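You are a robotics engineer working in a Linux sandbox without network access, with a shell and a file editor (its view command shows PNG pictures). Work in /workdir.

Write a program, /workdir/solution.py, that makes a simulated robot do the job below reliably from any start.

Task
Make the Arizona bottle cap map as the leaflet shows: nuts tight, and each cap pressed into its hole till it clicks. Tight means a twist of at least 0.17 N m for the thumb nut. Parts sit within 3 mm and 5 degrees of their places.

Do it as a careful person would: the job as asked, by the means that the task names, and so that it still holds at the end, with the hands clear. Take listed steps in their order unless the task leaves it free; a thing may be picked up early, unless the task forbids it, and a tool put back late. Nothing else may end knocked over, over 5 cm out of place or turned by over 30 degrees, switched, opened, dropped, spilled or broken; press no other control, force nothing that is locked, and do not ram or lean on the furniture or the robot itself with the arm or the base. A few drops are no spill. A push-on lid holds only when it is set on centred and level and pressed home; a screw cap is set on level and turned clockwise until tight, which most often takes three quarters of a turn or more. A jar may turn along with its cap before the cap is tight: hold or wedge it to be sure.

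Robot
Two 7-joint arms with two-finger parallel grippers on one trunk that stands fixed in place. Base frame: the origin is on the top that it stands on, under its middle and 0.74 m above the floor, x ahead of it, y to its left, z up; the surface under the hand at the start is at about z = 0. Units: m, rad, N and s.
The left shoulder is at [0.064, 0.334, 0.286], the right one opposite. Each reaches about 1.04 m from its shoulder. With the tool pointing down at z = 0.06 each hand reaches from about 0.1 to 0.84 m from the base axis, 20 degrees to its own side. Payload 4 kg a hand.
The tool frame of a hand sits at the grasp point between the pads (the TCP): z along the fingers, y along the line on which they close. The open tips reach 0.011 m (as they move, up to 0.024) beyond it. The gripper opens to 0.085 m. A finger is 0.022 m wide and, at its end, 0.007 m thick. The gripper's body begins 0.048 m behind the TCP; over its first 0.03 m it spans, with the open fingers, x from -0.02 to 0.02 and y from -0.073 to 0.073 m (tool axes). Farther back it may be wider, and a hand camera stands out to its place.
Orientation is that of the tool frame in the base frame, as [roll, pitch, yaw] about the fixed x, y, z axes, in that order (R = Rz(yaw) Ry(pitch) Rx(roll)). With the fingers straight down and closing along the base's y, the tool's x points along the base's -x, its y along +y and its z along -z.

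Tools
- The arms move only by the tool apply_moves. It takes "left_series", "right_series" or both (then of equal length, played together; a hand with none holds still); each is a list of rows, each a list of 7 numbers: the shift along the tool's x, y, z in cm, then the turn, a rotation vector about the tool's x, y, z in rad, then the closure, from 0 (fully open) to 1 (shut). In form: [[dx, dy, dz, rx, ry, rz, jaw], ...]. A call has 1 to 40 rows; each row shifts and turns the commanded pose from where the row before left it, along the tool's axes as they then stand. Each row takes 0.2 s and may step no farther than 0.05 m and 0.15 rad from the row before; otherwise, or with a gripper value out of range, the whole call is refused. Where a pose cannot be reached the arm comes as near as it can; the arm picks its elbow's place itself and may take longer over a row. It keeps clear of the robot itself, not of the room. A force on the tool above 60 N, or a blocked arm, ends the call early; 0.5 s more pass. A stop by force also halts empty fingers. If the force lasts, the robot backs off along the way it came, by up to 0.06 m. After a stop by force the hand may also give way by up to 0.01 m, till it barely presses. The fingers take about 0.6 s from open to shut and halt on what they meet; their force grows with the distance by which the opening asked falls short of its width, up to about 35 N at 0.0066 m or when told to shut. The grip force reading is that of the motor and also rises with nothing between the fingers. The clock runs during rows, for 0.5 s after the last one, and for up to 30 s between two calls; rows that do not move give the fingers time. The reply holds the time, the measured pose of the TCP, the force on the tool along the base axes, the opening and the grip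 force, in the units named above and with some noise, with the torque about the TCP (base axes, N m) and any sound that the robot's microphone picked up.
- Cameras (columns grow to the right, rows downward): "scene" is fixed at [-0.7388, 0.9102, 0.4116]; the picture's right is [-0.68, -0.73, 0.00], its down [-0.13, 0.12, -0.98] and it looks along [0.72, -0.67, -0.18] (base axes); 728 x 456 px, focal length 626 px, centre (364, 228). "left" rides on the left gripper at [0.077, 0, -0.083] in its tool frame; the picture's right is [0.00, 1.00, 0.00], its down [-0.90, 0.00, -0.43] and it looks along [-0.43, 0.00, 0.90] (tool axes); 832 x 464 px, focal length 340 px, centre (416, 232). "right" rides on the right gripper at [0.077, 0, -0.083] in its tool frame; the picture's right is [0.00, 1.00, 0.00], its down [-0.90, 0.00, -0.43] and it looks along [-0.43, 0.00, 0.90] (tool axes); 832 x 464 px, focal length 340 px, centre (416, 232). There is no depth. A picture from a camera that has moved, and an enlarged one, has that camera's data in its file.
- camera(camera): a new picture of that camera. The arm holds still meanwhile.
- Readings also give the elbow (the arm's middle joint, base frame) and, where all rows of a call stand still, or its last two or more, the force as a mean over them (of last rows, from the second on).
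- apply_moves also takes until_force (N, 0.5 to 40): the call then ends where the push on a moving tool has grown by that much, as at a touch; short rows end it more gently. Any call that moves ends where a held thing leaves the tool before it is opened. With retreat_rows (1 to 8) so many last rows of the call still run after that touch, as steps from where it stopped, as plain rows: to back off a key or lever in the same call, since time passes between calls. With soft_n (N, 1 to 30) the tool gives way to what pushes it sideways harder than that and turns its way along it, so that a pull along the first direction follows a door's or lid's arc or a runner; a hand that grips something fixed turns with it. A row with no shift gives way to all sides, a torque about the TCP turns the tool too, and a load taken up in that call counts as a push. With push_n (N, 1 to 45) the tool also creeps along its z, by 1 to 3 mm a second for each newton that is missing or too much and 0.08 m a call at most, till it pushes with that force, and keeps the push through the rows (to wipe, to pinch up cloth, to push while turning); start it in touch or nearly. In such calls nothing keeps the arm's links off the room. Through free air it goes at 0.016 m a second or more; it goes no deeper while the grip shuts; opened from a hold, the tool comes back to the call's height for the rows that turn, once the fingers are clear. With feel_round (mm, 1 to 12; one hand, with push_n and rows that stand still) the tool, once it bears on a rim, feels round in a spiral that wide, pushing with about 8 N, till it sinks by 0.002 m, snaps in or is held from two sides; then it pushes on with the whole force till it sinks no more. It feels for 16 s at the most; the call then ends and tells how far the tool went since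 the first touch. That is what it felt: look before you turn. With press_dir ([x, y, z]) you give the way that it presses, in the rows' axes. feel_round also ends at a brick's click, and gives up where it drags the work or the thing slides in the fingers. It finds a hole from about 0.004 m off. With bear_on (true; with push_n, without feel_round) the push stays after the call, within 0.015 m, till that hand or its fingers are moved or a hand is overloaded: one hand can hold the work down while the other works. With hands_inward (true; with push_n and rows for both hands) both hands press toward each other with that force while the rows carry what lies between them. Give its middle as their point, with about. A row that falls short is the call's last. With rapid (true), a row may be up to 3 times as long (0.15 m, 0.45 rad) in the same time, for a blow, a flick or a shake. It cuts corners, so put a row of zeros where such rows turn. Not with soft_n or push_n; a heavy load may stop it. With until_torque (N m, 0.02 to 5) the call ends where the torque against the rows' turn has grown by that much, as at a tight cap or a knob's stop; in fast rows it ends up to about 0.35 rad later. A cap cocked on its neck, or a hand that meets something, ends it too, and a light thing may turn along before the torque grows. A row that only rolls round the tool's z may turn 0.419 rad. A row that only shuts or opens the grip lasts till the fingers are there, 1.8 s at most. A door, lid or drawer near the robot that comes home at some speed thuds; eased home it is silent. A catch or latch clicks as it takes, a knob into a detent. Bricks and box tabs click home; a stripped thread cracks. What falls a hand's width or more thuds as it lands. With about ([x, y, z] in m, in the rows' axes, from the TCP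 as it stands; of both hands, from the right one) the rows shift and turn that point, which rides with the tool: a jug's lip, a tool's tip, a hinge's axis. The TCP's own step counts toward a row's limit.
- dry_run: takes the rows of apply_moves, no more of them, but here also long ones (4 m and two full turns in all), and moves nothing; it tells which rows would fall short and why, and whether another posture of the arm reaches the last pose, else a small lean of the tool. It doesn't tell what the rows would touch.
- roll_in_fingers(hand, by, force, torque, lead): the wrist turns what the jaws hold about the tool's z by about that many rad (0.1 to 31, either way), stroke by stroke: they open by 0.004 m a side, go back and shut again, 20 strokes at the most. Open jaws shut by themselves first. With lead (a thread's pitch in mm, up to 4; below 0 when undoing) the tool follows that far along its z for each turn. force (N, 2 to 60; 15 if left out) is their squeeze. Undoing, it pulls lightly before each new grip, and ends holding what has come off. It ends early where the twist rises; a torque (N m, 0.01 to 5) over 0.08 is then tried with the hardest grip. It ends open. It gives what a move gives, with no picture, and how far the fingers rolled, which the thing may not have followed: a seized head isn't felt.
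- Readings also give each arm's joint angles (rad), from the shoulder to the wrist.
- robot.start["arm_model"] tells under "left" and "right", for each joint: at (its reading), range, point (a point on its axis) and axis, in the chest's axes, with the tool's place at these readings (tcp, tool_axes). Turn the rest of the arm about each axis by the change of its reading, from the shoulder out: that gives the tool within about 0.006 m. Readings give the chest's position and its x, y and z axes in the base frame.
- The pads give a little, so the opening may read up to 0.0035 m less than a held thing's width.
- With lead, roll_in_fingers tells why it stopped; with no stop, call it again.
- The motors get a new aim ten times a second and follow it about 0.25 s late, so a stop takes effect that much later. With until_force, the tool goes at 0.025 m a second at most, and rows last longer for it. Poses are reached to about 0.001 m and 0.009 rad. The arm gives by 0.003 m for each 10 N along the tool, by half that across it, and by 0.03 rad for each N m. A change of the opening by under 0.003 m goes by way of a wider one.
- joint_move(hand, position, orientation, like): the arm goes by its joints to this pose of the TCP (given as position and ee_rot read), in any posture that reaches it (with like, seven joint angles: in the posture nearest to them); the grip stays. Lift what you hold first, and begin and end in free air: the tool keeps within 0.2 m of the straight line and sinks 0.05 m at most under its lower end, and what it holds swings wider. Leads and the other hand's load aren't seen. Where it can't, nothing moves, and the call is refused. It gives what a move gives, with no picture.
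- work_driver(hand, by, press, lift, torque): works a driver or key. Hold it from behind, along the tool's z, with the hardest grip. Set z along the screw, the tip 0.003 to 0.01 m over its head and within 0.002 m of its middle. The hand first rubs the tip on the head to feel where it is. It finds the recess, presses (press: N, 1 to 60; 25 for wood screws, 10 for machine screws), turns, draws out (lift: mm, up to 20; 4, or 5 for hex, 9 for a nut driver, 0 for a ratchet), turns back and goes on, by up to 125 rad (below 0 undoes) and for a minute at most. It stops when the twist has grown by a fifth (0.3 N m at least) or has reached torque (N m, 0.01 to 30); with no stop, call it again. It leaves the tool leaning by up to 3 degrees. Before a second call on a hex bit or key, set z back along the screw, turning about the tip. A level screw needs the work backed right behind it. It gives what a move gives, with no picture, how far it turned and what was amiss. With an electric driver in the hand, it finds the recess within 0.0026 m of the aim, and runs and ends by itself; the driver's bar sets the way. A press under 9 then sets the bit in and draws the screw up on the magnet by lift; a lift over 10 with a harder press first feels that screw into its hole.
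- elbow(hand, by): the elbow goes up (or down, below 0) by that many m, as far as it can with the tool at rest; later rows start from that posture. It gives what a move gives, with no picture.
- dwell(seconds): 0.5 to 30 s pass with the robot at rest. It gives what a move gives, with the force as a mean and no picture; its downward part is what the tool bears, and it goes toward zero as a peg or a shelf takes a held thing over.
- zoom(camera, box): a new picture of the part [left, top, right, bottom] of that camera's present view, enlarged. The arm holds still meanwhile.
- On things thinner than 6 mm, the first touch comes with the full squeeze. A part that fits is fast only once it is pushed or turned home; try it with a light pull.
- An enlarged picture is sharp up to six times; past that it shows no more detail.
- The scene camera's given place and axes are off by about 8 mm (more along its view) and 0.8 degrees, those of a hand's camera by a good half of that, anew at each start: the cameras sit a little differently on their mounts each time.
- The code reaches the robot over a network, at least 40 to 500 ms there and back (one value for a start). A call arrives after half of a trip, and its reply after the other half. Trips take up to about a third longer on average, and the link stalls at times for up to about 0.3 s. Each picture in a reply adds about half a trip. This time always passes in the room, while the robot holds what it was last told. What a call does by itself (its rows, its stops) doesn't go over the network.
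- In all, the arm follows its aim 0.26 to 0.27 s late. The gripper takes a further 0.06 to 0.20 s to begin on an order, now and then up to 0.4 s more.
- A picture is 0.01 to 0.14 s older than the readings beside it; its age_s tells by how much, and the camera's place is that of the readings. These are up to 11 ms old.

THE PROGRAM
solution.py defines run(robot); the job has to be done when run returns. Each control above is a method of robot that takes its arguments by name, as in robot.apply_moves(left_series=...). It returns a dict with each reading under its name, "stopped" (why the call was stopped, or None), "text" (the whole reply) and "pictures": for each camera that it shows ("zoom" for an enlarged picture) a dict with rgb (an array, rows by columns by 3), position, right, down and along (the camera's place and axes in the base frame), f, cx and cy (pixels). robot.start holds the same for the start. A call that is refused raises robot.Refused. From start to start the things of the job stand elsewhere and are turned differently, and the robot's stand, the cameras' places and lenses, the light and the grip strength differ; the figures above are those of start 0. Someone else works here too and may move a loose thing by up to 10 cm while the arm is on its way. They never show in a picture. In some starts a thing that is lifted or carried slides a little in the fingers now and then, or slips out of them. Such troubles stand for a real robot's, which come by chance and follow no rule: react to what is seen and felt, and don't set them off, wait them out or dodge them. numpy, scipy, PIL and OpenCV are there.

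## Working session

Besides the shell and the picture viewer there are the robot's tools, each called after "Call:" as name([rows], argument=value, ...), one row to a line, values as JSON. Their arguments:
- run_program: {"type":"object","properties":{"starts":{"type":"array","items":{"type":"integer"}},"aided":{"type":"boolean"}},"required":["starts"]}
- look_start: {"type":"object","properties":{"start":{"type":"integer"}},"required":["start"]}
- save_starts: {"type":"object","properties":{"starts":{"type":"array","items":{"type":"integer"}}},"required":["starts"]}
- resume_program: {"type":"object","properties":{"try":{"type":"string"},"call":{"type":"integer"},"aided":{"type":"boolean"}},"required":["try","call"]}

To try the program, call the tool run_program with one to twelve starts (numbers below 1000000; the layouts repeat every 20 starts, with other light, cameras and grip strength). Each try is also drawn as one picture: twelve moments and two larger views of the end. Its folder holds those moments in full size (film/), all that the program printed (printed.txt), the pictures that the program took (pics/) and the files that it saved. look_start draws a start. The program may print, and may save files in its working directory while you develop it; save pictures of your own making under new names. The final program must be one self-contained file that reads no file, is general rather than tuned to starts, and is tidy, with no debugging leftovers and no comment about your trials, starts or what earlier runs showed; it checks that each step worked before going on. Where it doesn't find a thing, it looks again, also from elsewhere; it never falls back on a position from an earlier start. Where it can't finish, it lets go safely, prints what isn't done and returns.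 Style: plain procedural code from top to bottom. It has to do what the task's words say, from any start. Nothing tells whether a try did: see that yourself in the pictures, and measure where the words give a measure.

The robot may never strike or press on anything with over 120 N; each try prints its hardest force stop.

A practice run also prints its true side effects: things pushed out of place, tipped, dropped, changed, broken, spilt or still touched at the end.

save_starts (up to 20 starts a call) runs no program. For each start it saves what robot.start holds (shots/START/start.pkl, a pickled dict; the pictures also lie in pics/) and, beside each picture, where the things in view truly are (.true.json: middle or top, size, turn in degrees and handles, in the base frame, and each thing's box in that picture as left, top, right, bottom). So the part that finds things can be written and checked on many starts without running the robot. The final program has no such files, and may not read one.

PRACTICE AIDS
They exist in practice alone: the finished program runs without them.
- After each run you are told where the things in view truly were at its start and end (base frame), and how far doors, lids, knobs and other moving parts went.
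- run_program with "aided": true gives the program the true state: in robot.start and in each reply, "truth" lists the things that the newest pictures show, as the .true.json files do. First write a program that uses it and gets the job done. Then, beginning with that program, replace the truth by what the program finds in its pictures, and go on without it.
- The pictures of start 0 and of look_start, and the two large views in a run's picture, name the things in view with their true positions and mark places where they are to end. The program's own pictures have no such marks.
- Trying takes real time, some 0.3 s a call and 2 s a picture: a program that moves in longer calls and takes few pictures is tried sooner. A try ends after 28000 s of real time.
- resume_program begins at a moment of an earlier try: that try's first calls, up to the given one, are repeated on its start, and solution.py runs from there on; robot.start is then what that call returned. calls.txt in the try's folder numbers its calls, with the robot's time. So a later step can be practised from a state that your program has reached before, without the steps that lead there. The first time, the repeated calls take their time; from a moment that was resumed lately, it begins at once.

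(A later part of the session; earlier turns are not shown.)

```bash
cd /workdir && cat src/d_cam.py src/e_edges.py src/e_fit.py
```

```text
# ---------------------------------------------------------------- cameras

def mounted(picture, mount):
    """The camera of a picture, corrected by how it truly sits on its mount."""
    given = Rotation.from_matrix(np.array([picture["right"], picture["down"], picture["along"]]).T).as_matrix()
    return {"at": np.array(picture["position"]) + given @ mount[:3],
            "axes": given @ Rotation.from_rotvec(mount[3:]).as_matrix(),
            "f": picture["f"], "centre": np.array([picture["cx"], picture["cy"]])}


def tool_of(picture):
    """The pose of the tool when its camera took a picture."""
    tool = np.array([picture["right"], picture["down"], picture["along"]]).T @ LENS_AXES
    return np.array(picture["position"]) - tool @ LENS, tool


def as_view(hand, picture, opening):
    view = mounted(picture, world["mount"][hand])
    view.update(hand=hand, picture=picture, opening=opening, rgb=picture["rgb"].astype(np.float32))
    return view


def project(view, points):
    local = (np.asarray(points) - view["at"]) @ view["axes"]
    return local[..., :2] / np.maximum(local[..., 2:], 1e-3) * view["f"] + view["centre"]


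def on_level(view, pixels, z):
    """Where the rays through pixels meet the level plane at z."""
    flat = (np.asarray(pixels, float) - view["centre"]) / view["f"]
    rays = np.concatenate([flat, np.ones_like(flat[..., :1])], -1) @ view["axes"].T
    return view["at"] + rays * (z - view["at"][2]) / rays[..., 2:]


def present_view(hand):
    """The hand's camera as it stands now, without taking a picture."""
    tcp, tool = pose_of(hand)
    right, down, along = LENS_AXES @ tool.T
    picture = dict(world["robot"].start["pictures"][hand], position=tcp + tool @ LENS, right=right, down=down, along=along)
    return as_view(hand, picture, reading(hand, "gripper_width"))


def in_tool_frame(view):
    tcp, tool = pose_of(view["hand"])
    return dict(view, at=(view["at"] - tcp) @ tool, axes=tool.T @ view["axes"], free=unblocked(view))


def snap(hand, target=None, width=0.06):
    """A picture of the hand's camera; with a target, enlarged to show that width around it."""
    if target is None:
        picture = world["robot"].camera(camera=hand)["pictures"][hand]
    else:
        view = present_view(hand)
        size = np.array(view["rgb"].shape[1::-1], float)
        half = size / 2 * np.clip(width * view["f"] / ((target - view["at"]) @ view["axes"][:, 2]) / size[1], 0.17, 1)
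        middle = np.clip(project(view, target), half, size - half)
        box = [*(middle - half).tolist(), *(middle + half).tolist()]
        picture = world["robot"].zoom(camera=hand, box=box)["pictures"]["zoom"]
    return as_view(hand, picture, reading(hand, "gripper_width"))


def look_from(hand, lens, sides, leans=(LENS_TILT,)):
    """Take the camera to a place, with the first side and lean that the arm can take there."""
    side, lean = (v.ravel() for v in np.meshgrid(sides, leans))
    tools = tool_axes(side, lean)
    joints, awkward = postures(hand, np.asarray(lens) - tools @ LENS, tools, 0.0)
    fits = np.isfinite(awkward) & (clearance(hand, joints, reading(hand, "gripper_width"), REST[other_hand(hand)]) > 0.011)
    if not fits.any():
        raise Trouble(f"the {hand} camera cannot get to {np.round(lens, 2)}")
    travel(hand, joints[fits.argmax()])


def hidden(lens, points):
    """Whether the room or the robot's stand lies between a lens and points."""
    blocked = False
    for t in np.linspace(0, 0.85, 12) ** 1.5:
        way = points + t * (lens - points)
        gaps = [from_room(way)] + [from_post(way, base, 0.05, 0.36) for base in world["bases"].values()]
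        blocked = blocked | (np.minimum.reduce(gaps) < 0.004)
    return blocked


def plan_look(hand, target, distance, sides=SIDES, leans=(0.0, 0.22, LENS_TILT, 0.8)):
    """The cheapest posture in which the camera faces a target, and its cost."""
    side, lean, scale = (v.ravel() for v in np.meshgrid(sides, leans, (1, 1.3)))
    tool = tool_axes(side, lean)
    lens = target - (distance * scale)[:, None] * (tool @ LENS_AXES[2])
    tcp, opening = lens - tool @ LENS, reading(hand, "gripper_width")
    joints, cost = postures(hand, tcp, tool, 0.0)
    gaps = np.minimum(clearance(hand, joints, opening, REST[other_hand(hand)]), finger_clearance(tcp, tool, finger_balls(opening)))
    cost += 0.15 * np.abs(joints - joints_of(hand)).max(1) + 2 * (scale - 1) + 30 * np.maximum(0, 0.03 - gaps)
    cost[(gaps < 0.012) | hidden(lens, target + 0.01 * UP)] = np.inf
    return joints[cost.argmin()], cost.min()


def can_look(target, distance, **choices):
    return any(np.isfinite(plan_look(hand, target, distance, **choices)[1]) for hand in HANDS)


def look_at(target, distance, hands=HANDS, **choices):
    """Bring a camera to face a target, and tell whose it is."""
    plans = {hand: plan_look(hand, target, distance, **choices) for hand in hands}
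    hand = min(hands, key=lambda name: plans[name][1] + 0.5 * (not at_rest(other_hand(name))))
    if np.isinf(plans[hand][1]):
        raise Trouble(f"no camera can be brought to look at {np.round(target, 2)}")
    make_room(hand)
    travel(hand, plans[hand][0])
    return hand


def watcher(target):
    """The hand whose camera already has a good sight of a place, if any."""
    for hand in HANDS:
        view = present_view(hand)
        way = view["at"] - target
        if (np.linalg.norm(way) < 0.36 and unit(way)[2] > 0.8 and not hidden(view["at"], target + 0.01 * UP)
                and in_sight(view, target + 0.025 * heading(SIDES)).all()):
            return hand
    return None


def close_up(target, width=0.08):
    return snap(watcher(target) or look_at(target, 0.26), target, width)


def overview():
    """Pictures of the whole work area."""
    views = []
    for hand, lens, side in OVERVIEW:
        make_room(hand)
        look_from(hand, lens + world["random"].uniform(-0.012, 0.012, 3), np.radians(side + np.array([0, 20, -20, 45, -45])))
        if world["asked opening"][hand] < FULL_OPEN:
            set_jaws(hand, FULL_OPEN)
        views.append(snap(hand))
    return views

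# ---------------------------------------------------------------- edges in pictures

def sample(view, points, image=None):
    pixels = (project(view, points) - 0.5).astype(np.float32)
    return cv2.remap(view["rgb"] if image is None else image, pixels[..., 0], pixels[..., 1], cv2.INTER_LINEAR)


def unblocked(view):
    """A mask of the pixels that the camera's own hand does not cover."""
    if "free" not in view:
        free = np.ones(view["rgb"].shape[:2], np.float32)
        tcp, tool = tool_of(view["picture"])
        tip, half = tip_reach(view["opening"]), view["opening"] / 2
        for sign in (-1, 1):
            pad = [(x, sign * (half + y), tip + z) for x in (-0.012, 0.012)
                   for y, z in ((-0.0007, 0.001), (0.008, 0.001), (0.016, -0.007), (-0.0007, -0.04), (0.02, -0.04))]
            links = [(x, sign * y, z) for x in (-0.02, 0.02)
                     for y, z in ((half, tip - 0.038), (half + 0.03, tip - 0.034), (0.075, -0.05), (0.0, -0.05))]
            for corners in (pad, links):
                outline = project(view, tcp + np.array(corners) @ tool.T).clip(-9000, 9000).astype(np.int32)
                cv2.fillConvexPoly(free, cv2.convexHull(outline), 0)
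        view["free"] = cv2.erode(free, np.ones((5, 5)), borderValue=0)
    return view["free"]


def in_sight(view, points):
    shape = np.shape(points)[:-1]
    return sample(view, np.reshape(points, (-1, shape[-1] if shape else 1, 3)), unblocked(view)).reshape(shape) > 0.99


def level_grid(low, high, cell, z):
    """Points of a level plane, with x along the rows and y along the columns."""
    x, y = np.meshgrid(*map(np.arange, low, high, np.broadcast_to(cell, 2)), indexing="ij")
    return np.stack([x, y, np.full_like(x, z)], -1)


def edge_field(image, blur, faint):
    """Edge directions as doubled angles; of length 1 where the contrast is well above faint."""
    image = cv2.GaussianBlur(np.log(image + 15), (0, 0), blur)
    slope = (np.gradient(image, axis=0) + 1j * np.gradient(image, axis=1)) * blur
    return ((slope ** 2).sum(-1) / ((np.abs(slope) ** 2).sum(-1) + faint ** 2)).astype(np.complex64)


def match(field, cells, normals):
    """How well an outline lies on edges, for each cell as its origin."""
    size = int(np.abs(cells).max()) + 2
    kernel = np.zeros((2 * size + 1, 2 * size + 1), np.complex64)
    rows, columns = np.round(cells + size).astype(int).T
    np.add.at(kernel, (rows, columns), (normals[:, 0] + 1j * normals[:, 1]) ** 2 / len(cells))
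    return sum(cv2.filter2D(np.ascontiguousarray(part(field)), -1, np.ascontiguousarray(part(kernel)),
                            borderType=cv2.BORDER_CONSTANT) for part in (np.real, np.imag))


def peaks(score, apart, least):
    """Rows and columns of the local maxima, the best first."""
    found = np.argwhere((score >= cv2.dilate(score, np.ones((2 * apart + 1,) * 2))) & (score > least))
    return found[np.argsort(-score[tuple(found.T)])]


def circle(centre, radius, count):
    """Points and normals of a flat circle."""
    normals = heading(np.arange(count) * 2 * np.pi / count)[:, :2]
    return centre + radius * normals, normals


def polygon(corners, spacing):
    """Points and normals along a flat, closed outline."""
    points, normals = [], []
    for a, b in zip(corners, np.roll(corners, -1, 0)):
        count = max(1, int(np.linalg.norm(b - a) / spacing))
        points.append(a + np.outer((np.arange(count) + 0.5) / count, b - a))
        normals.append(np.tile(turned(unit(b - a), np.pi / 2), (count, 1)))
    return np.vstack(points), np.vstack(normals)


def level_field(views, grid, blur, faint=0.02):
    """The edges on a level plane, as a mean over the views that see each point."""
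    total, count = 0, 0
    for view in views:
        free = cv2.erode(sample(view, grid, unblocked(view)), np.ones((5, 5)))
        total = total + edge_field(sample(view, grid), blur, faint) * free
        count = count + free
    return total / np.maximum(count, 1)


def search_outline(views, outline, z, low, high, yaws, cell=0.003):
    """The pose and the score at which a flat outline best lies on the edges within an area."""
    points, normals = outline
    grid = level_grid(low, high, cell, z)
    field = level_field(views, grid, 1.0)
    best = (None, -1.0)
    for yaw in yaws:
        score = match(field, turned(points, yaw) / cell, turned(normals, yaw))
        if score.max() > best[1]:
            best = (np.array([*grid.reshape(-1, 3)[score.argmax(), :2], yaw]), score.max())
    return best


# ---------------------------------------------------------------- fitting outlines

def blurred(view, sigma):
    """The picture in log colours, blurred by about sigma pixels."""
    level = int(np.clip(round(2 * np.log2(sigma)), -1, 6))
    if level not in view:
        view[level] = cv2.GaussianBlur(np.log(view["rgb"] + 15), (0, 0), 2 ** (level / 2))
    return view[level]


def edges_near(view, points, tangents, reach):
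    """For outline points: their normals across the line of sight, the way to the edge nearby, and its clearness."""
    rays = points - view["at"]
    pixel = np.median(rays @ view["axes"][:, 2]) / view["f"]
    step = max(reach / 6, 0.6 * pixel)
    normals = unit(np.cross(tangents, rays))
    beside = unit(np.cross(rays, normals))
    ticks = np.arange(-8, 9)
    line = points[:, None] + step * ticks[:, None] * normals[:, None]
    image = blurred(view, 0.8 * step / pixel)
    left, middle, right = (sample(view, line + side * step * beside[:, None], image) for side in (-1, 0, 1))
    across = np.linalg.norm(np.gradient(left + middle + right, axis=1), axis=-1) / 3
    clear = across ** 2 / (across ** 2 + 2 * ((right - left) ** 2).sum(-1) + 0.012 ** 2)
    crest = (across[:, 1:-1] > across[:, :-2]) & (across[:, 1:-1] >= across[:, 2:])
    merit = crest * (clear * across ** 0.3 * np.exp(-(ticks / 6) ** 2))[:, 1:-1]
    rows, best = np.arange(len(points)), merit.argmax(1) + 1
    before, here, after = (across[rows, best + i] for i in (-1, 0, 1))
    ways = step * (ticks[best] + np.clip((after - before) / (4 * here - 2 * after - 2 * before + 1e-9), -0.5, 0.5))
    return normals, ways, clear[rows, best] * crest.any(1), step


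def fit_outline(views, outline, centre, turn, slack, reaches):
    """Move a thing till its outline lies on edges. slack is how freely it shifts and turns; gives the pose and a score."""
    moved, score = np.zeros(6), 0.0
    for reach in np.repeat(reaches, 2):
        slopes, ways, clears, steps = [], [], [], []
        for view in views:
            points, tangents = outline((view["at"] - centre) @ turn)
            points, tangents = centre + points @ turn.T, tangents @ turn.T
            seen = in_sight(view, points)
            if seen.sum() > 8:
                normals, way, clear, step = edges_near(view, points[seen], tangents[seen], reach)
                slopes.append(np.hstack([normals, np.cross(points[seen] - centre, normals)]) * slack / step)
                ways.append(way / step)
                clears.append(clear)
        if not ways:
            return centre, turn, 0.0
        slopes, ways, clears = np.vstack(slopes), np.concatenate(ways), np.concatenate(clears)
        change = np.zeros(6)
        for spread in (5, 3, 2, 1.5):
            weights = clears / (1 + ((ways - slopes @ change) / spread) ** 2) ** 2 / 8
            change = np.linalg.solve((slopes.T * weights) @ slopes + np.eye(6), (slopes.T * weights) @ ways - moved)
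        moved += change
        centre, turn = centre + (change * slack)[:3], Rotation.from_rotvec((change * slack)[3:]).as_matrix() @ turn
        score = (clears * np.exp(-((ways - slopes @ change) / 2) ** 2)).sum() / (len(ways) + 6)
    return centre, turn, score


def round_outline(eye, profile, count=48):
    """Points and tangents of what an eye sees of a round thing with a profile of (radius, z) in mm."""
    radius, z = np.array([(0, profile[0][1]), *profile, (0, profile[-1][1])]).T / 1000
    out = heading(np.arange(count) * 2 * np.pi / count)
    circles = radius[:, None, None] * out + z[:, None, None] * UP
    normals = np.diff(z)[:, None, None] * out - np.diff(radius)[:, None, None] * UP
    facing = ((eye - circles[1:]) * normals).sum(-1) > 0
    on_end = np.isin(z[1:-1], z[[0, -1]])[:, None] & (abs(eye[2]) > 0.2 * np.linalg.norm(eye))
    drawn = (facing[1:] != facing[:-1]) | (facing[1:] & on_end)
    points, tangents = [circles[1:-1][drawn]], [np.cross(UP, circles[1:-1][drawn])]
    i = np.diff(z).argmax()
    widening, length, aside = radius[i + 1] - radius[i], z[i + 1] - z[i], max(np.hypot(*eye[:2]), 1e-9)
    cosine = (radius[i] + (eye[2] - z[i]) * widening / length) / aside
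    if abs(cosine) < 0.9:
        along = np.linspace(0, 1, int(count * length / (6 * radius[i]) * aside / np.linalg.norm(eye)) + 2)[1:-1, None]
        for out in heading(np.arctan2(eye[1], eye[0]) + np.array([-1, 1]) * np.arccos(cosine)):
            rise = widening * out + length * UP
            points.append(radius[i] * out + z[i] * UP + along * rise)
            tangents.append(np.tile(rise, (len(along), 1)))
    return np.vstack(points), np.vstack(tangents)


def cap_outline(eye):
    """The outline of a cap, with the edge of its inner floor where that shows through its mouth."""
    radius, z = CAP_INSIDE
    floor, tangents = raised(circle(0, radius, 48), z)
    mouth = floor + (eye - floor) * (z + SIZE["cap"][1] / 2) / max(z - eye[2], 0.01)
    shown = np.linalg.norm(mouth[:, :2], axis=1) < 0.0148
    return joined([round_outline(eye, PROFILES["cap"]), (floor[shown], tangents[shown])])


def part_outline(kind):
    return cap_outline if kind == "cap" else lambda eye: round_outline(eye, PROFILES[kind])


def with_axis(axis):
    """A turn that takes z to an axis."""
    return Rotation.align_vectors([axis], [UP])[0].as_matrix()
```

```bash
cd /workdir && cat src/f_calib.py src/g_room.py src/h_parts.py
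```

```text
# ---------------------------------------------------------------- calibration

def ring_centre(view, whiteness, centre):
    """The middle of the ring printed on a level cap, or None where no clean ring shows."""
    _, normals = circle(0, 1, 40)
    offsets = np.linspace(-0.0024, 0.0024, 25)
    basis = np.column_stack([normals, np.ones(len(normals))])
    for _ in range(3):
        flat = centre[:2] + normals[:, None] * (RING_RADIUS + offsets)[:, None]
        across = sample(view, np.dstack([flat, np.full(flat.shape[:2], centre[2])]), whiteness)
        across = across - np.linspace(across[:, 0], across[:, -1], len(offsets)).T
        across *= np.sign(across.sum())
        weight = np.maximum(across - 0.3 * across.max(1, keepdims=True), 1e-9)
        found = weight @ offsets / weight.sum(1)
        change = np.linalg.lstsq(basis, found, rcond=None)[0]
        centre = centre + [change[0], change[1], 0]
    clean = np.std(found - basis @ change) < 0.0003 and abs(change[2]) < 0.0009
    return centre if clean and in_sight(view, centre + 0.011 * heading(SIDES)).all() else None


def rings_in(view):
    """The rings of the caps that stand on their pegs."""
    cell = 0.0008
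    grid = level_grid((0.05, -0.6), (0.65, 0.15), cell, CAP_TOP_ON_PEG)
    whiteness = view["rgb"].min(-1)
    off = np.linalg.norm(np.mgrid[-14:15, -14:15], axis=0) * cell - RING_RADIUS
    kernel = (1 - (off / 0.001) ** 2) * np.exp(-(off / 0.001) ** 2 / 2)
    flat = sample(view, grid, whiteness)
    inside = (np.abs(off) < 0.0022).astype(np.float32)
    kernel = ((kernel - np.average(kernel, weights=inside)) * inside).astype(np.float32)
    mean, square = (cv2.filter2D(image, -1, inside / inside.sum()) for image in (flat, flat ** 2))
    score = cv2.filter2D(flat, -1, kernel) / np.sqrt((np.abs(square - mean ** 2) + 4) * inside.sum() * (kernel ** 2).sum())
    found = [ring_centre(view, whiteness, grid[tuple(at)]) for at in peaks(np.abs(score), 18, 0.35)[:25]]
    return np.array([centre for centre in found if centre is not None]).reshape(-1, 3)


def fit_mount(hand, views):
    """Find how the camera sits on the hand, from the same rings seen from several sides."""
    for _ in range(2):
        places, seen = [], []
        for view in views:
            view.update(mounted(view["picture"], world["mount"][hand]))
            for centre in rings_in(view):
                known = [i for i, place in enumerate(places) if np.linalg.norm(place - centre) < 0.03]
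                seen.append((view["picture"], known[0] if known else len(places), project(view, centre)))
                places += [] if known else [centre]

        def misses(x):
            cameras = {id(view["picture"]): mounted(view["picture"], x[:6]) for view in views}
            rings = np.column_stack([x[6:].reshape(-1, 2), np.full(len(places), CAP_TOP_ON_PEG)])
            return np.concatenate([project(cameras[id(picture)], rings[i]) - pixel for picture, i, pixel in seen]
                                  + [x[:6] / [0.03, 0.03, 0.03, 0.06, 0.06, 0.06]])

        if len(seen) - len(places) < 8:
            return False
        fit = least_squares(misses, [*world["mount"][hand], *np.array(places)[:, :2].ravel()],
                            loss="soft_l1", f_scale=0.2, x_scale=0.001)
        world["mount"][hand] = fit.x[:6]
    for view in views:
        view.update(mounted(view["picture"], fit.x[:6]))
        view.pop("free", None)
    return np.median(np.abs(fit.fun)) < 0.3


# ---------------------------------------------------------------- the room

def step_score(views, lines, across, weights):
    """For each line of points, how plainly a weighted sum of the log colours rises across it."""
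    total, count = 0, 0
    for view in views:
        near, far = (np.log(sample(view, lines + sign * across) + 15) @ weights for sign in (-1, 1))
        seen = in_sight(view, lines - across) & in_sight(view, lines + across)
        total, count = total + (np.tanh(far - near) * seen).sum(1), count + seen.sum(1)
    return total / (count + 0.3 * lines.shape[1])


def find_leaflet(views):
    """The middle and the turn of the leaflet's foot, where its white paper begins."""
    paper = np.array([0, 0, 2.0])
    feet = level_grid((0.33, -0.2), (0.7, 0.35), (0.003, 0.025), 0).reshape(-1, 1, 3)
    along = np.linspace(-0.17, 0.17, 24)[:, None]
    yaws = np.radians(np.arange(-20, 21))
    score = np.array([step_score(views, feet + along * heading(yaw + np.pi / 2), 0.004 * heading(yaw), paper) for yaw in yaws])
    if score.max() < 0.3:
        raise Trouble("the leaflet is not in sight")
    turn, place = np.unravel_index(score.argmax(), score.shape)
    ahead, left = heading(yaws[turn]), heading(yaws[turn] + np.pi / 2)
    feet = feet[place] + np.arange(-0.2, 0.2, 0.002)[:, None, None] * left
    slope = np.linspace(0, 0.35, 24)[:, None] * (LEAFLET_LEAN * ahead + LEAFLET_HEIGHT * UP)
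    score = sum(step_score(views, feet + sign * LEAFLET_HALF * left + slope, -sign * 0.004 * left, paper) for sign in (-1, 1))
    return np.array([*feet[score.argmax(), 0, :2], yaws[turn]])


def find_wall(views, lines, outward):
    """Of several lines, the one where the red of the table top most plainly ends."""
    score = step_score(views, lines, 0.006 * outward, np.array([-8.0, 8.0, 0]))
    if score.max() < 0.2:
        raise Trouble("the edge of the table is not in sight")
    return lines[score.argmax(), 0] - 0.005 * outward


def find_room(views):
    foot = find_leaflet(views)
    side = find_wall(views, level_grid((0.1, -0.8), (0.6, -0.42), (0.015, 0.003), 0).transpose(1, 0, 2), heading(-np.pi / 2))[1]
    back = find_wall(views, level_grid((0.58, side + 0.03), (0.9, foot[1] - LEAFLET_HALF - 0.1), (0.003, 0.005), 0), heading(0))[0]
    world.update({"leaflet": (foot, LEAFLET_HALF + 0.002), "side wall": side, "back wall": back, "sill end": back - 0.58})


# ---------------------------------------------------------------- loose parts

def support(points):
    """The height of what lies under points."""
    height = np.zeros(np.shape(points)[:-1])
    for pose, corners, top in world["blocks"].values():
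        inside = from_outline(turned(points[..., :2] - pose[:2], -pose[2]), corners) < 0
        height = np.where(inside, np.maximum(height, top), height)
    for at, radius, top in world["posts"]["pegs"]:
        height = np.where(np.linalg.norm(points[..., :2] - at[:2], axis=-1) < radius, top, height)
    return height


def is_taken(points, margin):
    """Whether points lie at a part that is already known."""
    known = [part["centre"] for part in world["loose"]] + [at for at, _, _ in world["posts"]["map"]]
    return np.any([np.linalg.norm(points[..., :2] - at[:2], axis=-1) < margin for at in known], axis=0)


def odd_spots(views, low, high, cell=0.002):
    """A grid over the surfaces, and how much the colour at each point stands out from its surroundings."""
    grid = level_grid(low, high, cell, 0)
    grid[..., 2] = cv2.GaussianBlur(support(grid), (0, 0), 3) + 0.009
    total, count = 0, 0
    for view in views:
        logs = np.log(sample(view, grid) + 15)
        tones = np.dstack([logs[..., 1] - logs[..., 0], 0.6 * (logs[..., 1] - logs[..., 2]), 0.25 * logs[..., 1] - 1.1])
        usual = cv2.medianBlur(np.clip(128 + 160 * tones, 0, 255).astype(np.uint8), 25)
        odd = np.minimum(np.linalg.norm(tones - (usual - 127.5) / 160, axis=-1), 0.25)
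        seen = cv2.resize(np.float32(~hidden(view["at"], grid[::4, ::4])), odd.shape[::-1]) * sample(view, grid, unblocked(view))
        seen = cv2.erode(seen, np.ones((7, 7)))
        total = total + seen * cv2.GaussianBlur(cv2.morphologyEx(cv2.GaussianBlur(odd, (0, 0), 1), cv2.MORPH_OPEN, np.ones((5, 5))), (0, 0), 2)
        count = count + seen
    return grid, total / np.maximum(count, 1)


def half_height(kind, axis):
    """How far a part reaches below its centre."""
    radius, z = np.array(PROFILES[kind]).T / 1000
    return (radius * np.hypot(*axis[:2]) - z * axis[2]).max()


def resting_axes(kind):
    """The level axes of a part, and others all round. Only of a cap does the outline tell which end is which."""
    count = np.arange(240) + 0.5
    z = 1 - count / 120
    axes = np.sqrt(1 - z ** 2)[:, None] * heading(2.4 * count) + np.outer(z, UP)
    return np.vstack([UP, -UP, axes] if kind == "cap" else [UP, heading(SIDES[:12]), axes[z > 0.2]])


def is_level(part):
    return abs(part["axis"][2]) == 1


def from_holes(point):
    """How far a point is to the side of the nearest of the cutout's holes."""
    return np.linalg.norm(placed(world["blocks"]["cutout"][0], HOLES) - point[..., None, :2], axis=-1).min(-1)


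def resting_heights(point, kind, axis):
    """The heights at which the centre of a part near a point may be: on what lies there, or in a hole of the cutout."""
    heights = list(np.unique(support(point + 0.01 * np.vstack([heading(SIDES), 0 * UP]))) + half_height(kind, axis))
    if from_holes(point) < 0.012:
        top = world["blocks"]["cutout"][2]
        heights.append(top + 0.001 if kind == "cap" else top - MAP_TOP + PLAQUE_TOP + half_height(kind, axis))
    return heights


def outline_scores(view, field, kind, axis, near):
    """For each pixel of a shrunken picture, how well the outline of a part that is centred there lies on edges."""
    scale = field.shape[1] / view["rgb"].shape[1]
    turn = with_axis(axis)
    points, tangents = part_outline(kind)((view["at"] - near) @ turn)
    points, origin = near + points @ turn.T, project(view, near)
    along = unit(project(view, points + 0.0005 * unit(tangents) @ turn.T) - project(view, points))
    return match(field, (project(view, points) - origin)[:, ::-1] * scale, along * [1, -1])


def best_guesses(axes, scores, pixels, count):
    """So many unlike axes with the best scores, each with the pixel of that score."""
    guesses = []
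    for i in np.argsort(-scores.max(1, initial=-1)):
        if len(pixels) and len(guesses) < count and all(axis @ axes[i] < 0.9 for axis, _ in guesses):
            guesses.append((axes[i], pixels[scores[i].argmax()]))
    return guesses


def weakest_side(view, outline, centre, turn):
    """How well the worst third of an outline lies on edges. A board's corner, say, serves only half of a part's outline."""
    points, tangents = outline((view["at"] - centre) @ turn)
    points, tangents = centre + points @ turn.T, tangents @ turn.T
    _, ways, clears, step = edges_near(view, points, tangents, 0.0008)
    seen, pixels = in_sight(view, points), project(view, points)
    merits, thirds = seen * clears * np.exp(-(ways / step / 2) ** 2), unit(pixels - pixels.mean(0)) @ heading(SIDES)[:, :2].T > 0.5
    return ((merits @ thirds + 2 * merits.mean()) / (1.0 * seen @ thirds + 2)).min()


def closedness(view, part):
    """How well a part's silhouette lies on edges where it does so least. The straight edges of boards leave its ends open."""
    turn = with_axis(part["axis"])
    points, tangents = part_outline(part["kind"])((view["at"] - part["centre"]) @ turn)
    points, tangents = part["centre"] + points @ turn.T, tangents @ turn.T
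    spread = project(view, points) - project(view, part["centre"])
    hull = spread[cv2.convexHull(spread.astype(np.float32), returnPoints=False)[:, 0]]
    outer = from_outline(spread, hull) > -0.0005 * view["f"] / np.linalg.norm(view["at"] - part["centre"])
    normals, ways, clears, step = edges_near(view, points[outer], tangents[outer], 0.003)
    merits, normals = clears * np.exp(-(ways / step / 2) ** 2) * in_sight(view, points[outer]), unit(normals @ view["axes"][:, :2])
    sectors = normals * np.sign((normals * spread[outer]).sum(1, keepdims=True)) @ heading(SIDES)[:, :2].T > 0.75
    return ((merits @ sectors + 0.3 * merits.mean()) / (sectors.sum(0) + 1)).min()


def fit_part(views, part, give=0.0003, reaches=(0.003, 0.0015, 0.0008)):
    """Fit a part to pictures and rate the fit. Its height has some give, though one picture alone does not change it."""
    outline, slack = part_outline(part["kind"]), np.array([0.01, 0.01, give, *[1e-4 if is_level(part) else 0.1] * 3])
    centre, turn, score = fit_outline(views, outline, part["centre"], with_axis(part["axis"]), slack, reaches)
    score = (score + np.mean([weakest_side(view, outline, centre, turn) for view in views])) / 2
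    if len(views) == 1:
        centre = on_level(views[0], project(views[0], centre), part["centre"][2])
    if abs(turn[2, 2]) > 0.995:
        return dict(part, centre=centre, axis=np.sign(turn[2, 2]) * UP, score=score)
    return dict(part, centre=centre, axis=turn[:, 2], score=score - 0.08)


def grounded(view, part, most=np.inf):
    """The part moved along the line of sight onto the nearest thing that may bear it, where that is at most so far."""
    heights = resting_heights(part["centre"], part["kind"], part["axis"])
    height = min(heights, key=lambda height: abs(height - part["centre"][2]))
    return dict(part, centre=on_level(view, project(view, part["centre"]), height)) if abs(height - part["centre"][2]) < most else part


def readings_of(view, kind, near, spread):
    """The likeliest ways in which a kind of part lies within spread of a point, going by one picture."""
    scale = min(1, (near - view["at"]) @ view["axes"][:, 2] / view["f"] / 0.0006)
    image, free = (cv2.resize(v, None, fx=scale, fy=scale, interpolation=cv2.INTER_AREA) for v in (view["rgb"], unblocked(view)))
    field = edge_field(image, 1.0, 0.03) * cv2.erode(free, np.ones((3, 3)))
    pixels = (np.dstack(np.mgrid[:field.shape[0], :field.shape[1]][::-1]) + 0.5) / scale
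    places = on_level(view, pixels, near[2])
    allowed = (np.linalg.norm(places - near, axis=-1) < spread) & ~is_taken(places, 0.01)
    axes, pixels = resting_axes(kind), pixels[allowed]
    scores = np.array([outline_scores(view, field, kind, axis, near)[allowed] for axis in axes])
    level = np.abs(axes[:, 2]) == 1
    fits = []
    for axis, pixel in best_guesses(axes[level], scores[level], pixels, 2) + best_guesses(axes[~level], scores[~level], pixels, 8):
        for height in resting_heights(on_level(view, pixel, near[2]), kind, axis):
            fit = fit_part([view], {"kind": kind, "centre": on_level(view, pixel, height), "axis": axis}, reaches=(0.003, 0.0015))
            fits.append(fit_part([view], grounded(view, fit), reaches=(0.0015, 0.0008)))
    return fits


def kind_of(name):
    return name if name in SIZE else "cap"


def tone_of(view, part):
    """How yellow and how red a part looks, going by its more colourful half, since glare washes colours out."""
    radius, height = SIZE[part["kind"]]
    radii = np.sqrt(np.linspace(0.05, 0.85 if part["kind"] == "cap" else 0.65, 10)) * radius
    disc = radii[:, None, None] * (heading(SIDES) @ view["axes"].T)
    disc -= (1 - height / radius / 2) * (disc @ part["axis"])[..., None] * part["axis"]
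    colours = sample(view, part["centre"] + disc).reshape(-1, 3)
    dull = colours.min(1) < 200
    logs = np.log((colours[dull] if dull.mean() > 0.12 else colours) + 15)
    tones = np.column_stack([logs[:, 1] - logs[:, 2], logs[:, 0] - logs[:, 1]])
    return np.median(tones[np.argsort(np.linalg.norm(tones, axis=1))[len(tones) // 2:]], axis=0)


def names_by_tone(view, part):
    """The names that suit a part's tone. A spacer, like a cap's inside, mirrors what is around it, and only must not be gaudy."""
    tone = tone_of(view, part)
    misses = {name: from_segment(tone, 0.35 * np.array(usual), 2 * np.array(usual)) / (1 + np.linalg.norm(usual) / 2)
              for name, usual in TONES.items() if kind_of(name) == part["kind"]}
    inside = part["kind"] == "cap" and unit(view["at"] - part["centre"]) @ part["axis"] < -0.1
    if (inside or not misses) and np.linalg.norm(tone) < 0.62:
        return list(misses) or ["spacer"]
    return [name for name, miss in misses.items() if miss == min(misses.values()) < 0.25]


def is_empty_hole(view, part):
    """Whether what looks like a nut or a cap is only a hole of the cutout: it lies at one, is drab and shows no printed ring."""
    if part["kind"] == "spacer" or from_holes(part["centre"]) > 0.016 or np.linalg.norm(tone_of(view, part)) > 0.56:
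        return False
    if part["kind"] == "nut" or unit(view["at"] - part["centre"]) @ part["axis"] < 0.4:
        return True
    ring = joined([raised(circle(0, radius, 32), SIZE["cap"][1] / 2) for radius in RING_EDGES])
    return fit_outline([view], lambda _: ring, part["centre"], with_axis(part["axis"]), np.full(6, 5e-4), (0.001,))[2] < 0.45


def thread_down(views, nut, former):
    """The axis of a nut, pointing away from its threaded end. Where no end shows, as it was thought to be before."""
    view = max(views, key=lambda view: abs(unit(view["at"] - nut["centre"]) @ nut["axis"]))
    toward = unit(view["at"] - nut["centre"])
    shown = nut["axis"] * np.sign(nut["axis"] @ toward)
    if shown @ toward < 0.3:
        return shown if shown @ former > 0 else -shown
    _, _, score = fit_outline([view], lambda _: raised(circle(0, 0.0032, 32), 0), nut["centre"] + SIZE["nut"][1] / 2 * shown,
                              with_axis(shown), np.array([5e-4, 5e-4, 5e-4, 1e-4, 1e-4, 1e-4]), (0.0012,))
    return -shown if score > 0.35 else shown


def is_same(part, other):
    """Whether two sightings of a part agree on where and how it lies."""
    aligned = part["axis"] @ other["axis"]
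    return np.linalg.norm(part["centre"] - other["centre"]) < 0.004 and (abs(aligned) if part["kind"] == "spacer" else aligned) > 0.97


def is_plausible(views, part, former):
    """Whether a fit is good enough. A tilted part shows fewer sharp edges, but its silhouette must be closed."""
    if is_level(part) or part["score"] < 0.2:
        return part["score"] > 0.25
    least = 0.06 if former and is_same(part, former) else 0.1 if len(views) == 1 else 0.125
    return np.mean([closedness(view, part) for view in views]) > least


def identify(views, near, spread, names, former=None):
    """The part, of those named, that pictures show within spread of a point, or None. former is its last sighting."""
    kinds = sorted({kind_of(name) for name in names})
    fits = [fit for kind in kinds for view in views for fit in readings_of(view, kind, near, spread)]
    if len(views) > 1:
        fits = [fit_part(views, fit, 0.006, (0.005, 0.003, 0.0015, 0.0008)) for fit in fits if fit["score"] > 0.12]
        fits = [grounded(views[-1], fit, 0.002 * is_level(fit)) for fit in fits]
    if former:
        fits.append(fit_part(views, former))
        fits[-1]["score"] += 0.04
    for part in sorted(fits, key=lambda fit: SURE_SCORE[fit["kind"]] - fit["score"]):
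        if not is_plausible(views, part, former) or is_taken(part["centre"], 0.008) or is_empty_hole(views[-1], part):
            continue
        if part["kind"] == "nut":
            part["axis"] = thread_down(views, part, former["axis"] if former else UP)
        suited = [name for name in names if former and is_same(part, former) or any(name in names_by_tone(view, part) for view in views)]
        if suited:
            return dict(part, name=suited[0])
    return None
```

```bash
cd /workdir && cat src/i_boards.py src/j_stock.py
```

```text
# ---------------------------------------------------------------- the tray, the plaque and the cutout

def joined(outlines):
    return tuple(np.vstack(pieces) for pieces in zip(*outlines))


def raised(outline, z):
    """Points and tangents in space of a flat outline."""
    points, normals = outline
    return np.column_stack([points, np.full(len(points), z)]), np.column_stack([turned(normals, np.pi / 2), np.zeros(len(points))])


def about_z(yaw):
    return Rotation.from_rotvec(yaw * UP).as_matrix()


def flat_pose(centre, turn):
    return np.array([*centre[:2], np.arctan2(turn[1, 0], turn[0, 0])])


def bare_stud(eye, place):
    """The outline of what shows of a stud, with its top as the origin."""
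    covered = MAP_TOP if CUTOUT in world["fitted"] else PLAQUE_TOP + SIZE["spacer"][1] * (("spacer", place) in world["fitted"])
    return round_outline(eye, ((3, 1000 * (covered - STUD_TOP)), (3, -0.9), (2.1, 0)), 32)


def studs_outline(eye):
    tops = np.column_stack([STUDS, np.zeros(3)])
    outlines = [bare_stud(eye - top, place) for place, top in enumerate(tops)]
    return joined([(points + top, tangents) for (points, tangents), top in zip(outlines, tops)])


def tray_outline(_):
    return raised(polygon(TRAY_CORNERS, 0.005), 0)


def plaque_outline(_):
    return raised(polygon(PLAQUE_CORNERS - MAP_ON_PLAQUE, 0.005), 0)


def cutout_outline(_):
    rims = [raised(circle(hole, radius, 24), z) for place, hole in enumerate(HOLES)
            for radius, z in HOLE_RIMS if (HOLE_COLOURS[place], place) not in world["fitted"] or z == 0]
    return joined([raised(polygon(OUTLINE, 0.005), 0), *rims])


def fit_board(views, outline, pose, z, reaches=(0.006, 0.003, 0.0015, 0.0008)):
    """The pose (x, y, yaw) of a level board whose top is at z, and the score of the fit."""
    centre, turn, score = fit_outline(views, outline, np.append(pose[:2], z), about_z(pose[2]),
                                      np.array([0.01, 0.01, 1e-6, 1e-6, 1e-6, 0.1]), reaches)
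    return flat_pose(centre, turn), score


def seat_of(name, place):
    """Where the centre of a fitted part belongs."""
    kind = kind_of(name)
    return placed(world["map"], (HOLES if kind == "cap" else STUDS)[place], SEAT_HEIGHT[kind])


def set_map(pose):
    """Put the plaque, with all that is fitted to it, at a pose."""
    world["map"] = pose
    world["blocks"]["plaque"] = (np.append(placed(pose, -MAP_ON_PLAQUE), pose[2]), PLAQUE_CORNERS, PLAQUE_TOP)
    world["posts"]["map"] = [(stud, 0.003, STUD_TOP) for stud in placed(pose, STUDS)]
    for name, place in world["fitted"]:
        if name == "cutout":
            world["blocks"]["cutout"] = (pose, OUTLINE, MAP_TOP)
        else:
            seat, (radius, height) = seat_of(name, place), SIZE[kind_of(name)]
            world["posts"]["map"].append((seat, radius, seat[2] + height / 2))


def set_cutout(centre, turn):
    """Put the loose cutout, which may lie aslant, at a pose."""
    world["cutout"] = (centre, turn)
    world["blocks"]["cutout"] = (flat_pose(centre, turn), OUTLINE, centre[2] + (OUTLINE @ turn[2, :2]).max())


def search_cutout(views, z):
    outline = joined([polygon(OUTLINE, 0.003), *(circle(hole, HOLE_RIMS[1][0], 16) for hole in HOLES)])
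    return search_outline(views, outline, z - 0.002, *AREA, np.radians(np.arange(-180, 180, 2)))


def search_map(views):
    """The rough pose of the map: by the cutout once that is on, else by the plaque and its lettering."""
    if CUTOUT in world["fitted"]:
        return search_cutout(views, MAP_TOP)[0]
    pose, _ = search_outline(views, polygon(PLAQUE_CORNERS, 0.003), PLAQUE_TOP, *AREA, np.radians(np.arange(-180, 0, 1.5)))
    letters = level_grid(*LETTERING, 0.002, 0)[..., :2]
    contrasts = []
    for sign in (1, -1):
        points = placed(pose, sign * letters, PLAQUE_TOP)
        seen = [np.log(sample(view, points) + 15)[..., 1].std() for view in views if in_sight(view, points).all()]
        contrasts.append(np.median(seen) if seen else 0.15)
    pose[2] += np.pi * np.argmax(contrasts)
    return np.append(placed(pose, MAP_ON_PLAQUE), pose[2])


def measure_map():
    """Fit the map's pose from close by, best by studs that lie bare, and tell whether the fit is sound."""
    pose = world["map"]
    view = snap(look_at(np.append(pose[:2], PLAQUE_TOP), 0.27))
    if CUTOUT in world["fitted"]:
        pose, score = fit_board([view], cutout_outline, pose, MAP_TOP)
    else:
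        pose, score = fit_board([view], plaque_outline, pose, PLAQUE_TOP)
        studs = placed(pose, STUDS, STUD_TOP - 0.01)
        if from_block(studs, *world["blocks"]["cutout"]).min() > 0.02:
            views = [close_up(stud, 0.05) for stud in studs]
            pose, score = fit_board(views, studs_outline, pose, STUD_TOP, (0.003, 0.0015, 0.0008, 0.0005))
    if score > 0.25:
        set_map(pose)
    return score > 0.25


def locate_map():
    if not measure_map():
        set_map(search_map(overview()))
        if not measure_map():
            raise Trouble("the plaque cannot be made out")


def locate_tray():
    """Measure the tray anew, since it slides easily, and move its pegs and what lies on it along."""
    before = world["blocks"]["tray"][0]
    view = snap(look_at(np.append(before[:2], TRAY_TOP), 0.3))
    rough, _ = search_outline([view], polygon(TRAY_CORNERS, 0.003), TRAY_TOP, before[:2] - 0.3, before[:2] + 0.3,
                              before[2] + np.radians(np.arange(-30, 31, 1.5)))
    pose, score = max((fit_board([view], tray_outline, guess, TRAY_TOP) for guess in (before, rough)), key=lambda fit: fit[1])
    if score > 0.3 and np.abs(placed(pose, TRAY_CORNERS) - placed(before, TRAY_CORNERS)).max() > 0.003:
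        def along(point):
            return placed(pose, turned(point[:2] - before[:2], -before[2]), point[2])
        for part in world["loose"]:
            if from_block(part["centre"] * [1, 1, 0], *world["blocks"]["tray"]) < 0:
                part["centre"] = along(part["centre"])
        for name in ("pegs", "pins"):
            world["posts"][name] = [(along(at), radius, top) for at, radius, top in world["posts"][name]]
        world["blocks"]["tray"] = (pose, TRAY_CORNERS, TRAY_TOP)


def fit_cutout(view, centre, turn, reaches=(0.008, 0.004, 0.002, 0.001)):
    return fit_outline([view], cutout_outline, centre, turn, np.array([0.01, 0.01, 0.01, 0.1, 0.1, 0.1]), reaches)


def locate_cutout():
    """Find the loose cutout where it was last seen, or else anywhere."""
    for _ in range(3):
        centre, turn = world["cutout"]
        view = snap(look_at(centre, 0.3))
        fits = [fit_cutout(view, centre, turn)]
        if fits[0][2] < 0.35:
            for z in (0.008, 0.025, 0.04, 0.055):
                pose, _ = search_cutout([view], z)
                fits.append(fit_cutout(view, np.append(pose[:2], z), about_z(pose[2]), (0.012, 0.008, 0.004, 0.002, 0.001)))
        centre, turn, score = max(fits, key=lambda fit: fit[2])
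        if score > 0.35:
            return set_cutout(centre, turn)
        views = overview()
        pose, _, z = max(((*search_cutout(views, z), z) for z in (0.008, 0.025, 0.044)), key=lambda found: found[1])
        set_cutout(np.append(pose[:2], z), about_z(pose[2]))
    raise Missing("the cutout is nowhere to be seen")


# ---------------------------------------------------------------- taking stock

def missing():
    """The names of the parts that are neither fitted nor known to lie somewhere."""
    wanted = Counter(name for name, place in STEPS if (name, place) not in world["fitted"] and name != "cutout")
    return list(wanted - Counter(part["name"] for part in world["loose"]))


def calibrate(hand, views):
    """Add close views of the caps from four sides to those of a hand, and fit its camera's mount to them."""
    pose, _, _ = world["blocks"]["tray"]
    target = np.array([pose[0] + 0.03, pose[1] + 0.04 * (hand == "left"), CAP_TOP_ON_PEG])
    for side, lean in ((0, 0), (90, LENS_TILT), (180, 0), (-90, 0)):
        sides = np.radians(side + np.arange(-30, 31, 15))
        if np.isfinite(plan_look(hand, target, 0.2, sides, [lean])[1]):
            views.append(snap(look_at(target, 0.2, [hand], sides=sides, leans=[lean])))
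    if not fit_mount(hand, [view for view in views if view["hand"] == hand]):
        raise Trouble(f"the {hand} camera could not be calibrated")


def list_caps(views):
    """Note the caps that stand on the tray's pegs, with the pegs and pins."""
    rings = np.vstack([rings_in(view) for view in views])
    pose, _, _ = world["blocks"]["tray"]
    world["loose"], world["posts"]["pegs"], world["posts"]["pins"] = [], [], []
    for at in placed(pose, level_grid((-0.096, -0.124), (0.1, 0.13), (0.064, 0.062), 0)[..., :2].reshape(-1, 2), CAP_TOP_ON_PEG):
        near = rings[np.linalg.norm(rings - at, axis=1) < 0.012]
        if len(near) < 2:
            world["posts"]["pins"].append((at, 0.003, PEG_TOP))
            continue
        cap = {"kind": "cap", "centre": np.median(near, axis=0) - SIZE["cap"][1] / 2 * UP, "axis": UP}
        seeing = [view for view in views if in_sight(view, cap["centre"] + 0.016 * heading(SIDES)).all()]
        seeing.sort(key=lambda view: np.linalg.norm(tone_of(view, cap)))
        names = Counter(name for view in seeing[len(seeing) // 2:] for name in names_by_tone(view, cap))
        world["posts"]["pegs"].append((cap["centre"], PEG_RADIUS, PEG_TOP))
        world["loose"] += [dict(cap, name=name) for name, _ in names.most_common(1)]


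def is_open(points):
    """Whether a part could lie at points and be seen there."""
    gaps = [from_room(points)] + [from_post(points, base, 0.045, 0.3) for base in world["bases"].values()]
    return np.minimum.reduce(gaps) > 0


def standing_out(views, count):
    """Places that stand out from their surroundings and that nothing known explains, the plainest first."""
    grid, odd = odd_spots(views, *AREA)
    spots = grid[tuple(peaks(odd, 6, 0.06).T)]
    pose, _, _ = world["blocks"]["cutout"]
    clutter = spots[:, 1] > max(pose[1], world["map"][1]) + 0.18
    return spots[is_open(spots) & ~is_taken(spots, 0.018) & (from_holes(spots) > 0.018) & ~clutter][:count]


def make_out(view, near, spread, names, former=None):
    """The part that a picture shows near a point, or None. Where it is doubtful or not level, a picture from another side decides."""
    part = identify([view], near, spread, names, former)
    if not part or former and is_same(part, former):
        return part
    sure, way = part["score"] > SURE_SCORE[part["kind"]], view["at"] - part["centre"]
    choices = {"sides": np.arctan2(way[1], way[0]) + SIDES[4:-3], "leans": (0.0, 0.22)}
    if sure and is_level(part) or not can_look(part["centre"], 0.2, **choices):
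        return part if sure else None
    other = snap(look_at(part["centre"], 0.2, **choices), part["centre"], 0.08)
    part = identify([view, other], part["centre"], 0.018, names)
    return part if part and (part["score"] > SURE_SCORE[part["kind"]] - 0.06 or not is_level(part)) else None


def inspect(spots, spread):
    """Look closely at places for the missing parts, taking first those that are in sight."""
    spots = list(spots)
    while spots and missing():
        spot = spots.pop(next((i for i, spot in enumerate(spots[:10]) if watcher(spot)), 0))
        if spread < 0.02 and is_taken(spot, 0.014) or not (watcher(spot) or can_look(spot, 0.26)):
            continue
        with suppress(NoWay):
            part = make_out(close_up(spot, 2 * spread + 0.045), spot, spread, missing())
            world["loose"] += [part] if part else []


def sweep(middle, reach):
    """Places that cover the surfaces within reach of a point, the nearest first."""
    spots = level_grid(middle[:2] - 0.72, middle[:2] + 0.72, 0.06, 0).reshape(-1, 3)
    spots[:, 2] = support(spots) + 0.006
    away = np.linalg.norm(spots[:, :2] - middle[:2], axis=1)
    inside = (spots[:, :2] > AREA[0]).all(1) & (spots[:, :2] < AREA[1]).all(1) & is_open(spots) & (away < reach)
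    return spots[inside][np.argsort(away[inside])]


def find_missing(name):
    """Look for parts that have gone astray: close to where they went, then all over."""
    while world["lost at"]:
        spots = sweep(world["lost at"].pop(), 0.125)
        if missing() and len(spots):
            inspect(spots[:1], 0.045)
        if missing() and len(spots):
            inspect(standing_out([snap(look_at(spots[0], 0.3))], 8), 0.015)
            inspect(spots[1:], 0.045)
        if missing():
            inspect(standing_out(overview(), 25), 0.015)
    if not any(part["name"] == name for part in world["loose"]):
        inspect(standing_out(overview(), 25), 0.015)
        inspect(sweep(world["blocks"]["tray"][0], 0.65), 0.045)
    if not any(part["name"] == name for part in world["loose"]):
        raise Missing(f"no {name} part is to be seen")


def survey():
    """Find the room, the boards and the parts, and calibrate both cameras."""
    rise()
    views = overview()
    for hand in HANDS:
        fit_mount(hand, [view for view in views if view["hand"] == hand])
    find_room(views)
    tray, _ = search_outline(views, polygon(TRAY_CORNERS, 0.003), TRAY_TOP, *AREA, np.radians(np.arange(-45, 45, 1.5)))
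    cutout, _ = search_cutout(views, CUTOUT_TOP_ON_REST)
    world["blocks"].update(tray=(tray, TRAY_CORNERS, TRAY_TOP), rest=(cutout, CUTOUT_BOUNDS, CUTOUT_TOP_ON_REST - CUTOUT_THICKNESS))
    set_cutout(np.append(cutout[:2], CUTOUT_TOP_ON_REST), about_z(cutout[2]))
    set_map(search_map(views))
    for hand in HANDS:
        calibrate(hand, views)
    world["blocks"]["tray"] = (fit_board(views, tray_outline, tray, TRAY_TOP)[0], TRAY_CORNERS, TRAY_TOP)
    list_caps(views)
    inspect(standing_out(views[:len(OVERVIEW)], 25), 0.015)
    locate_map()
```

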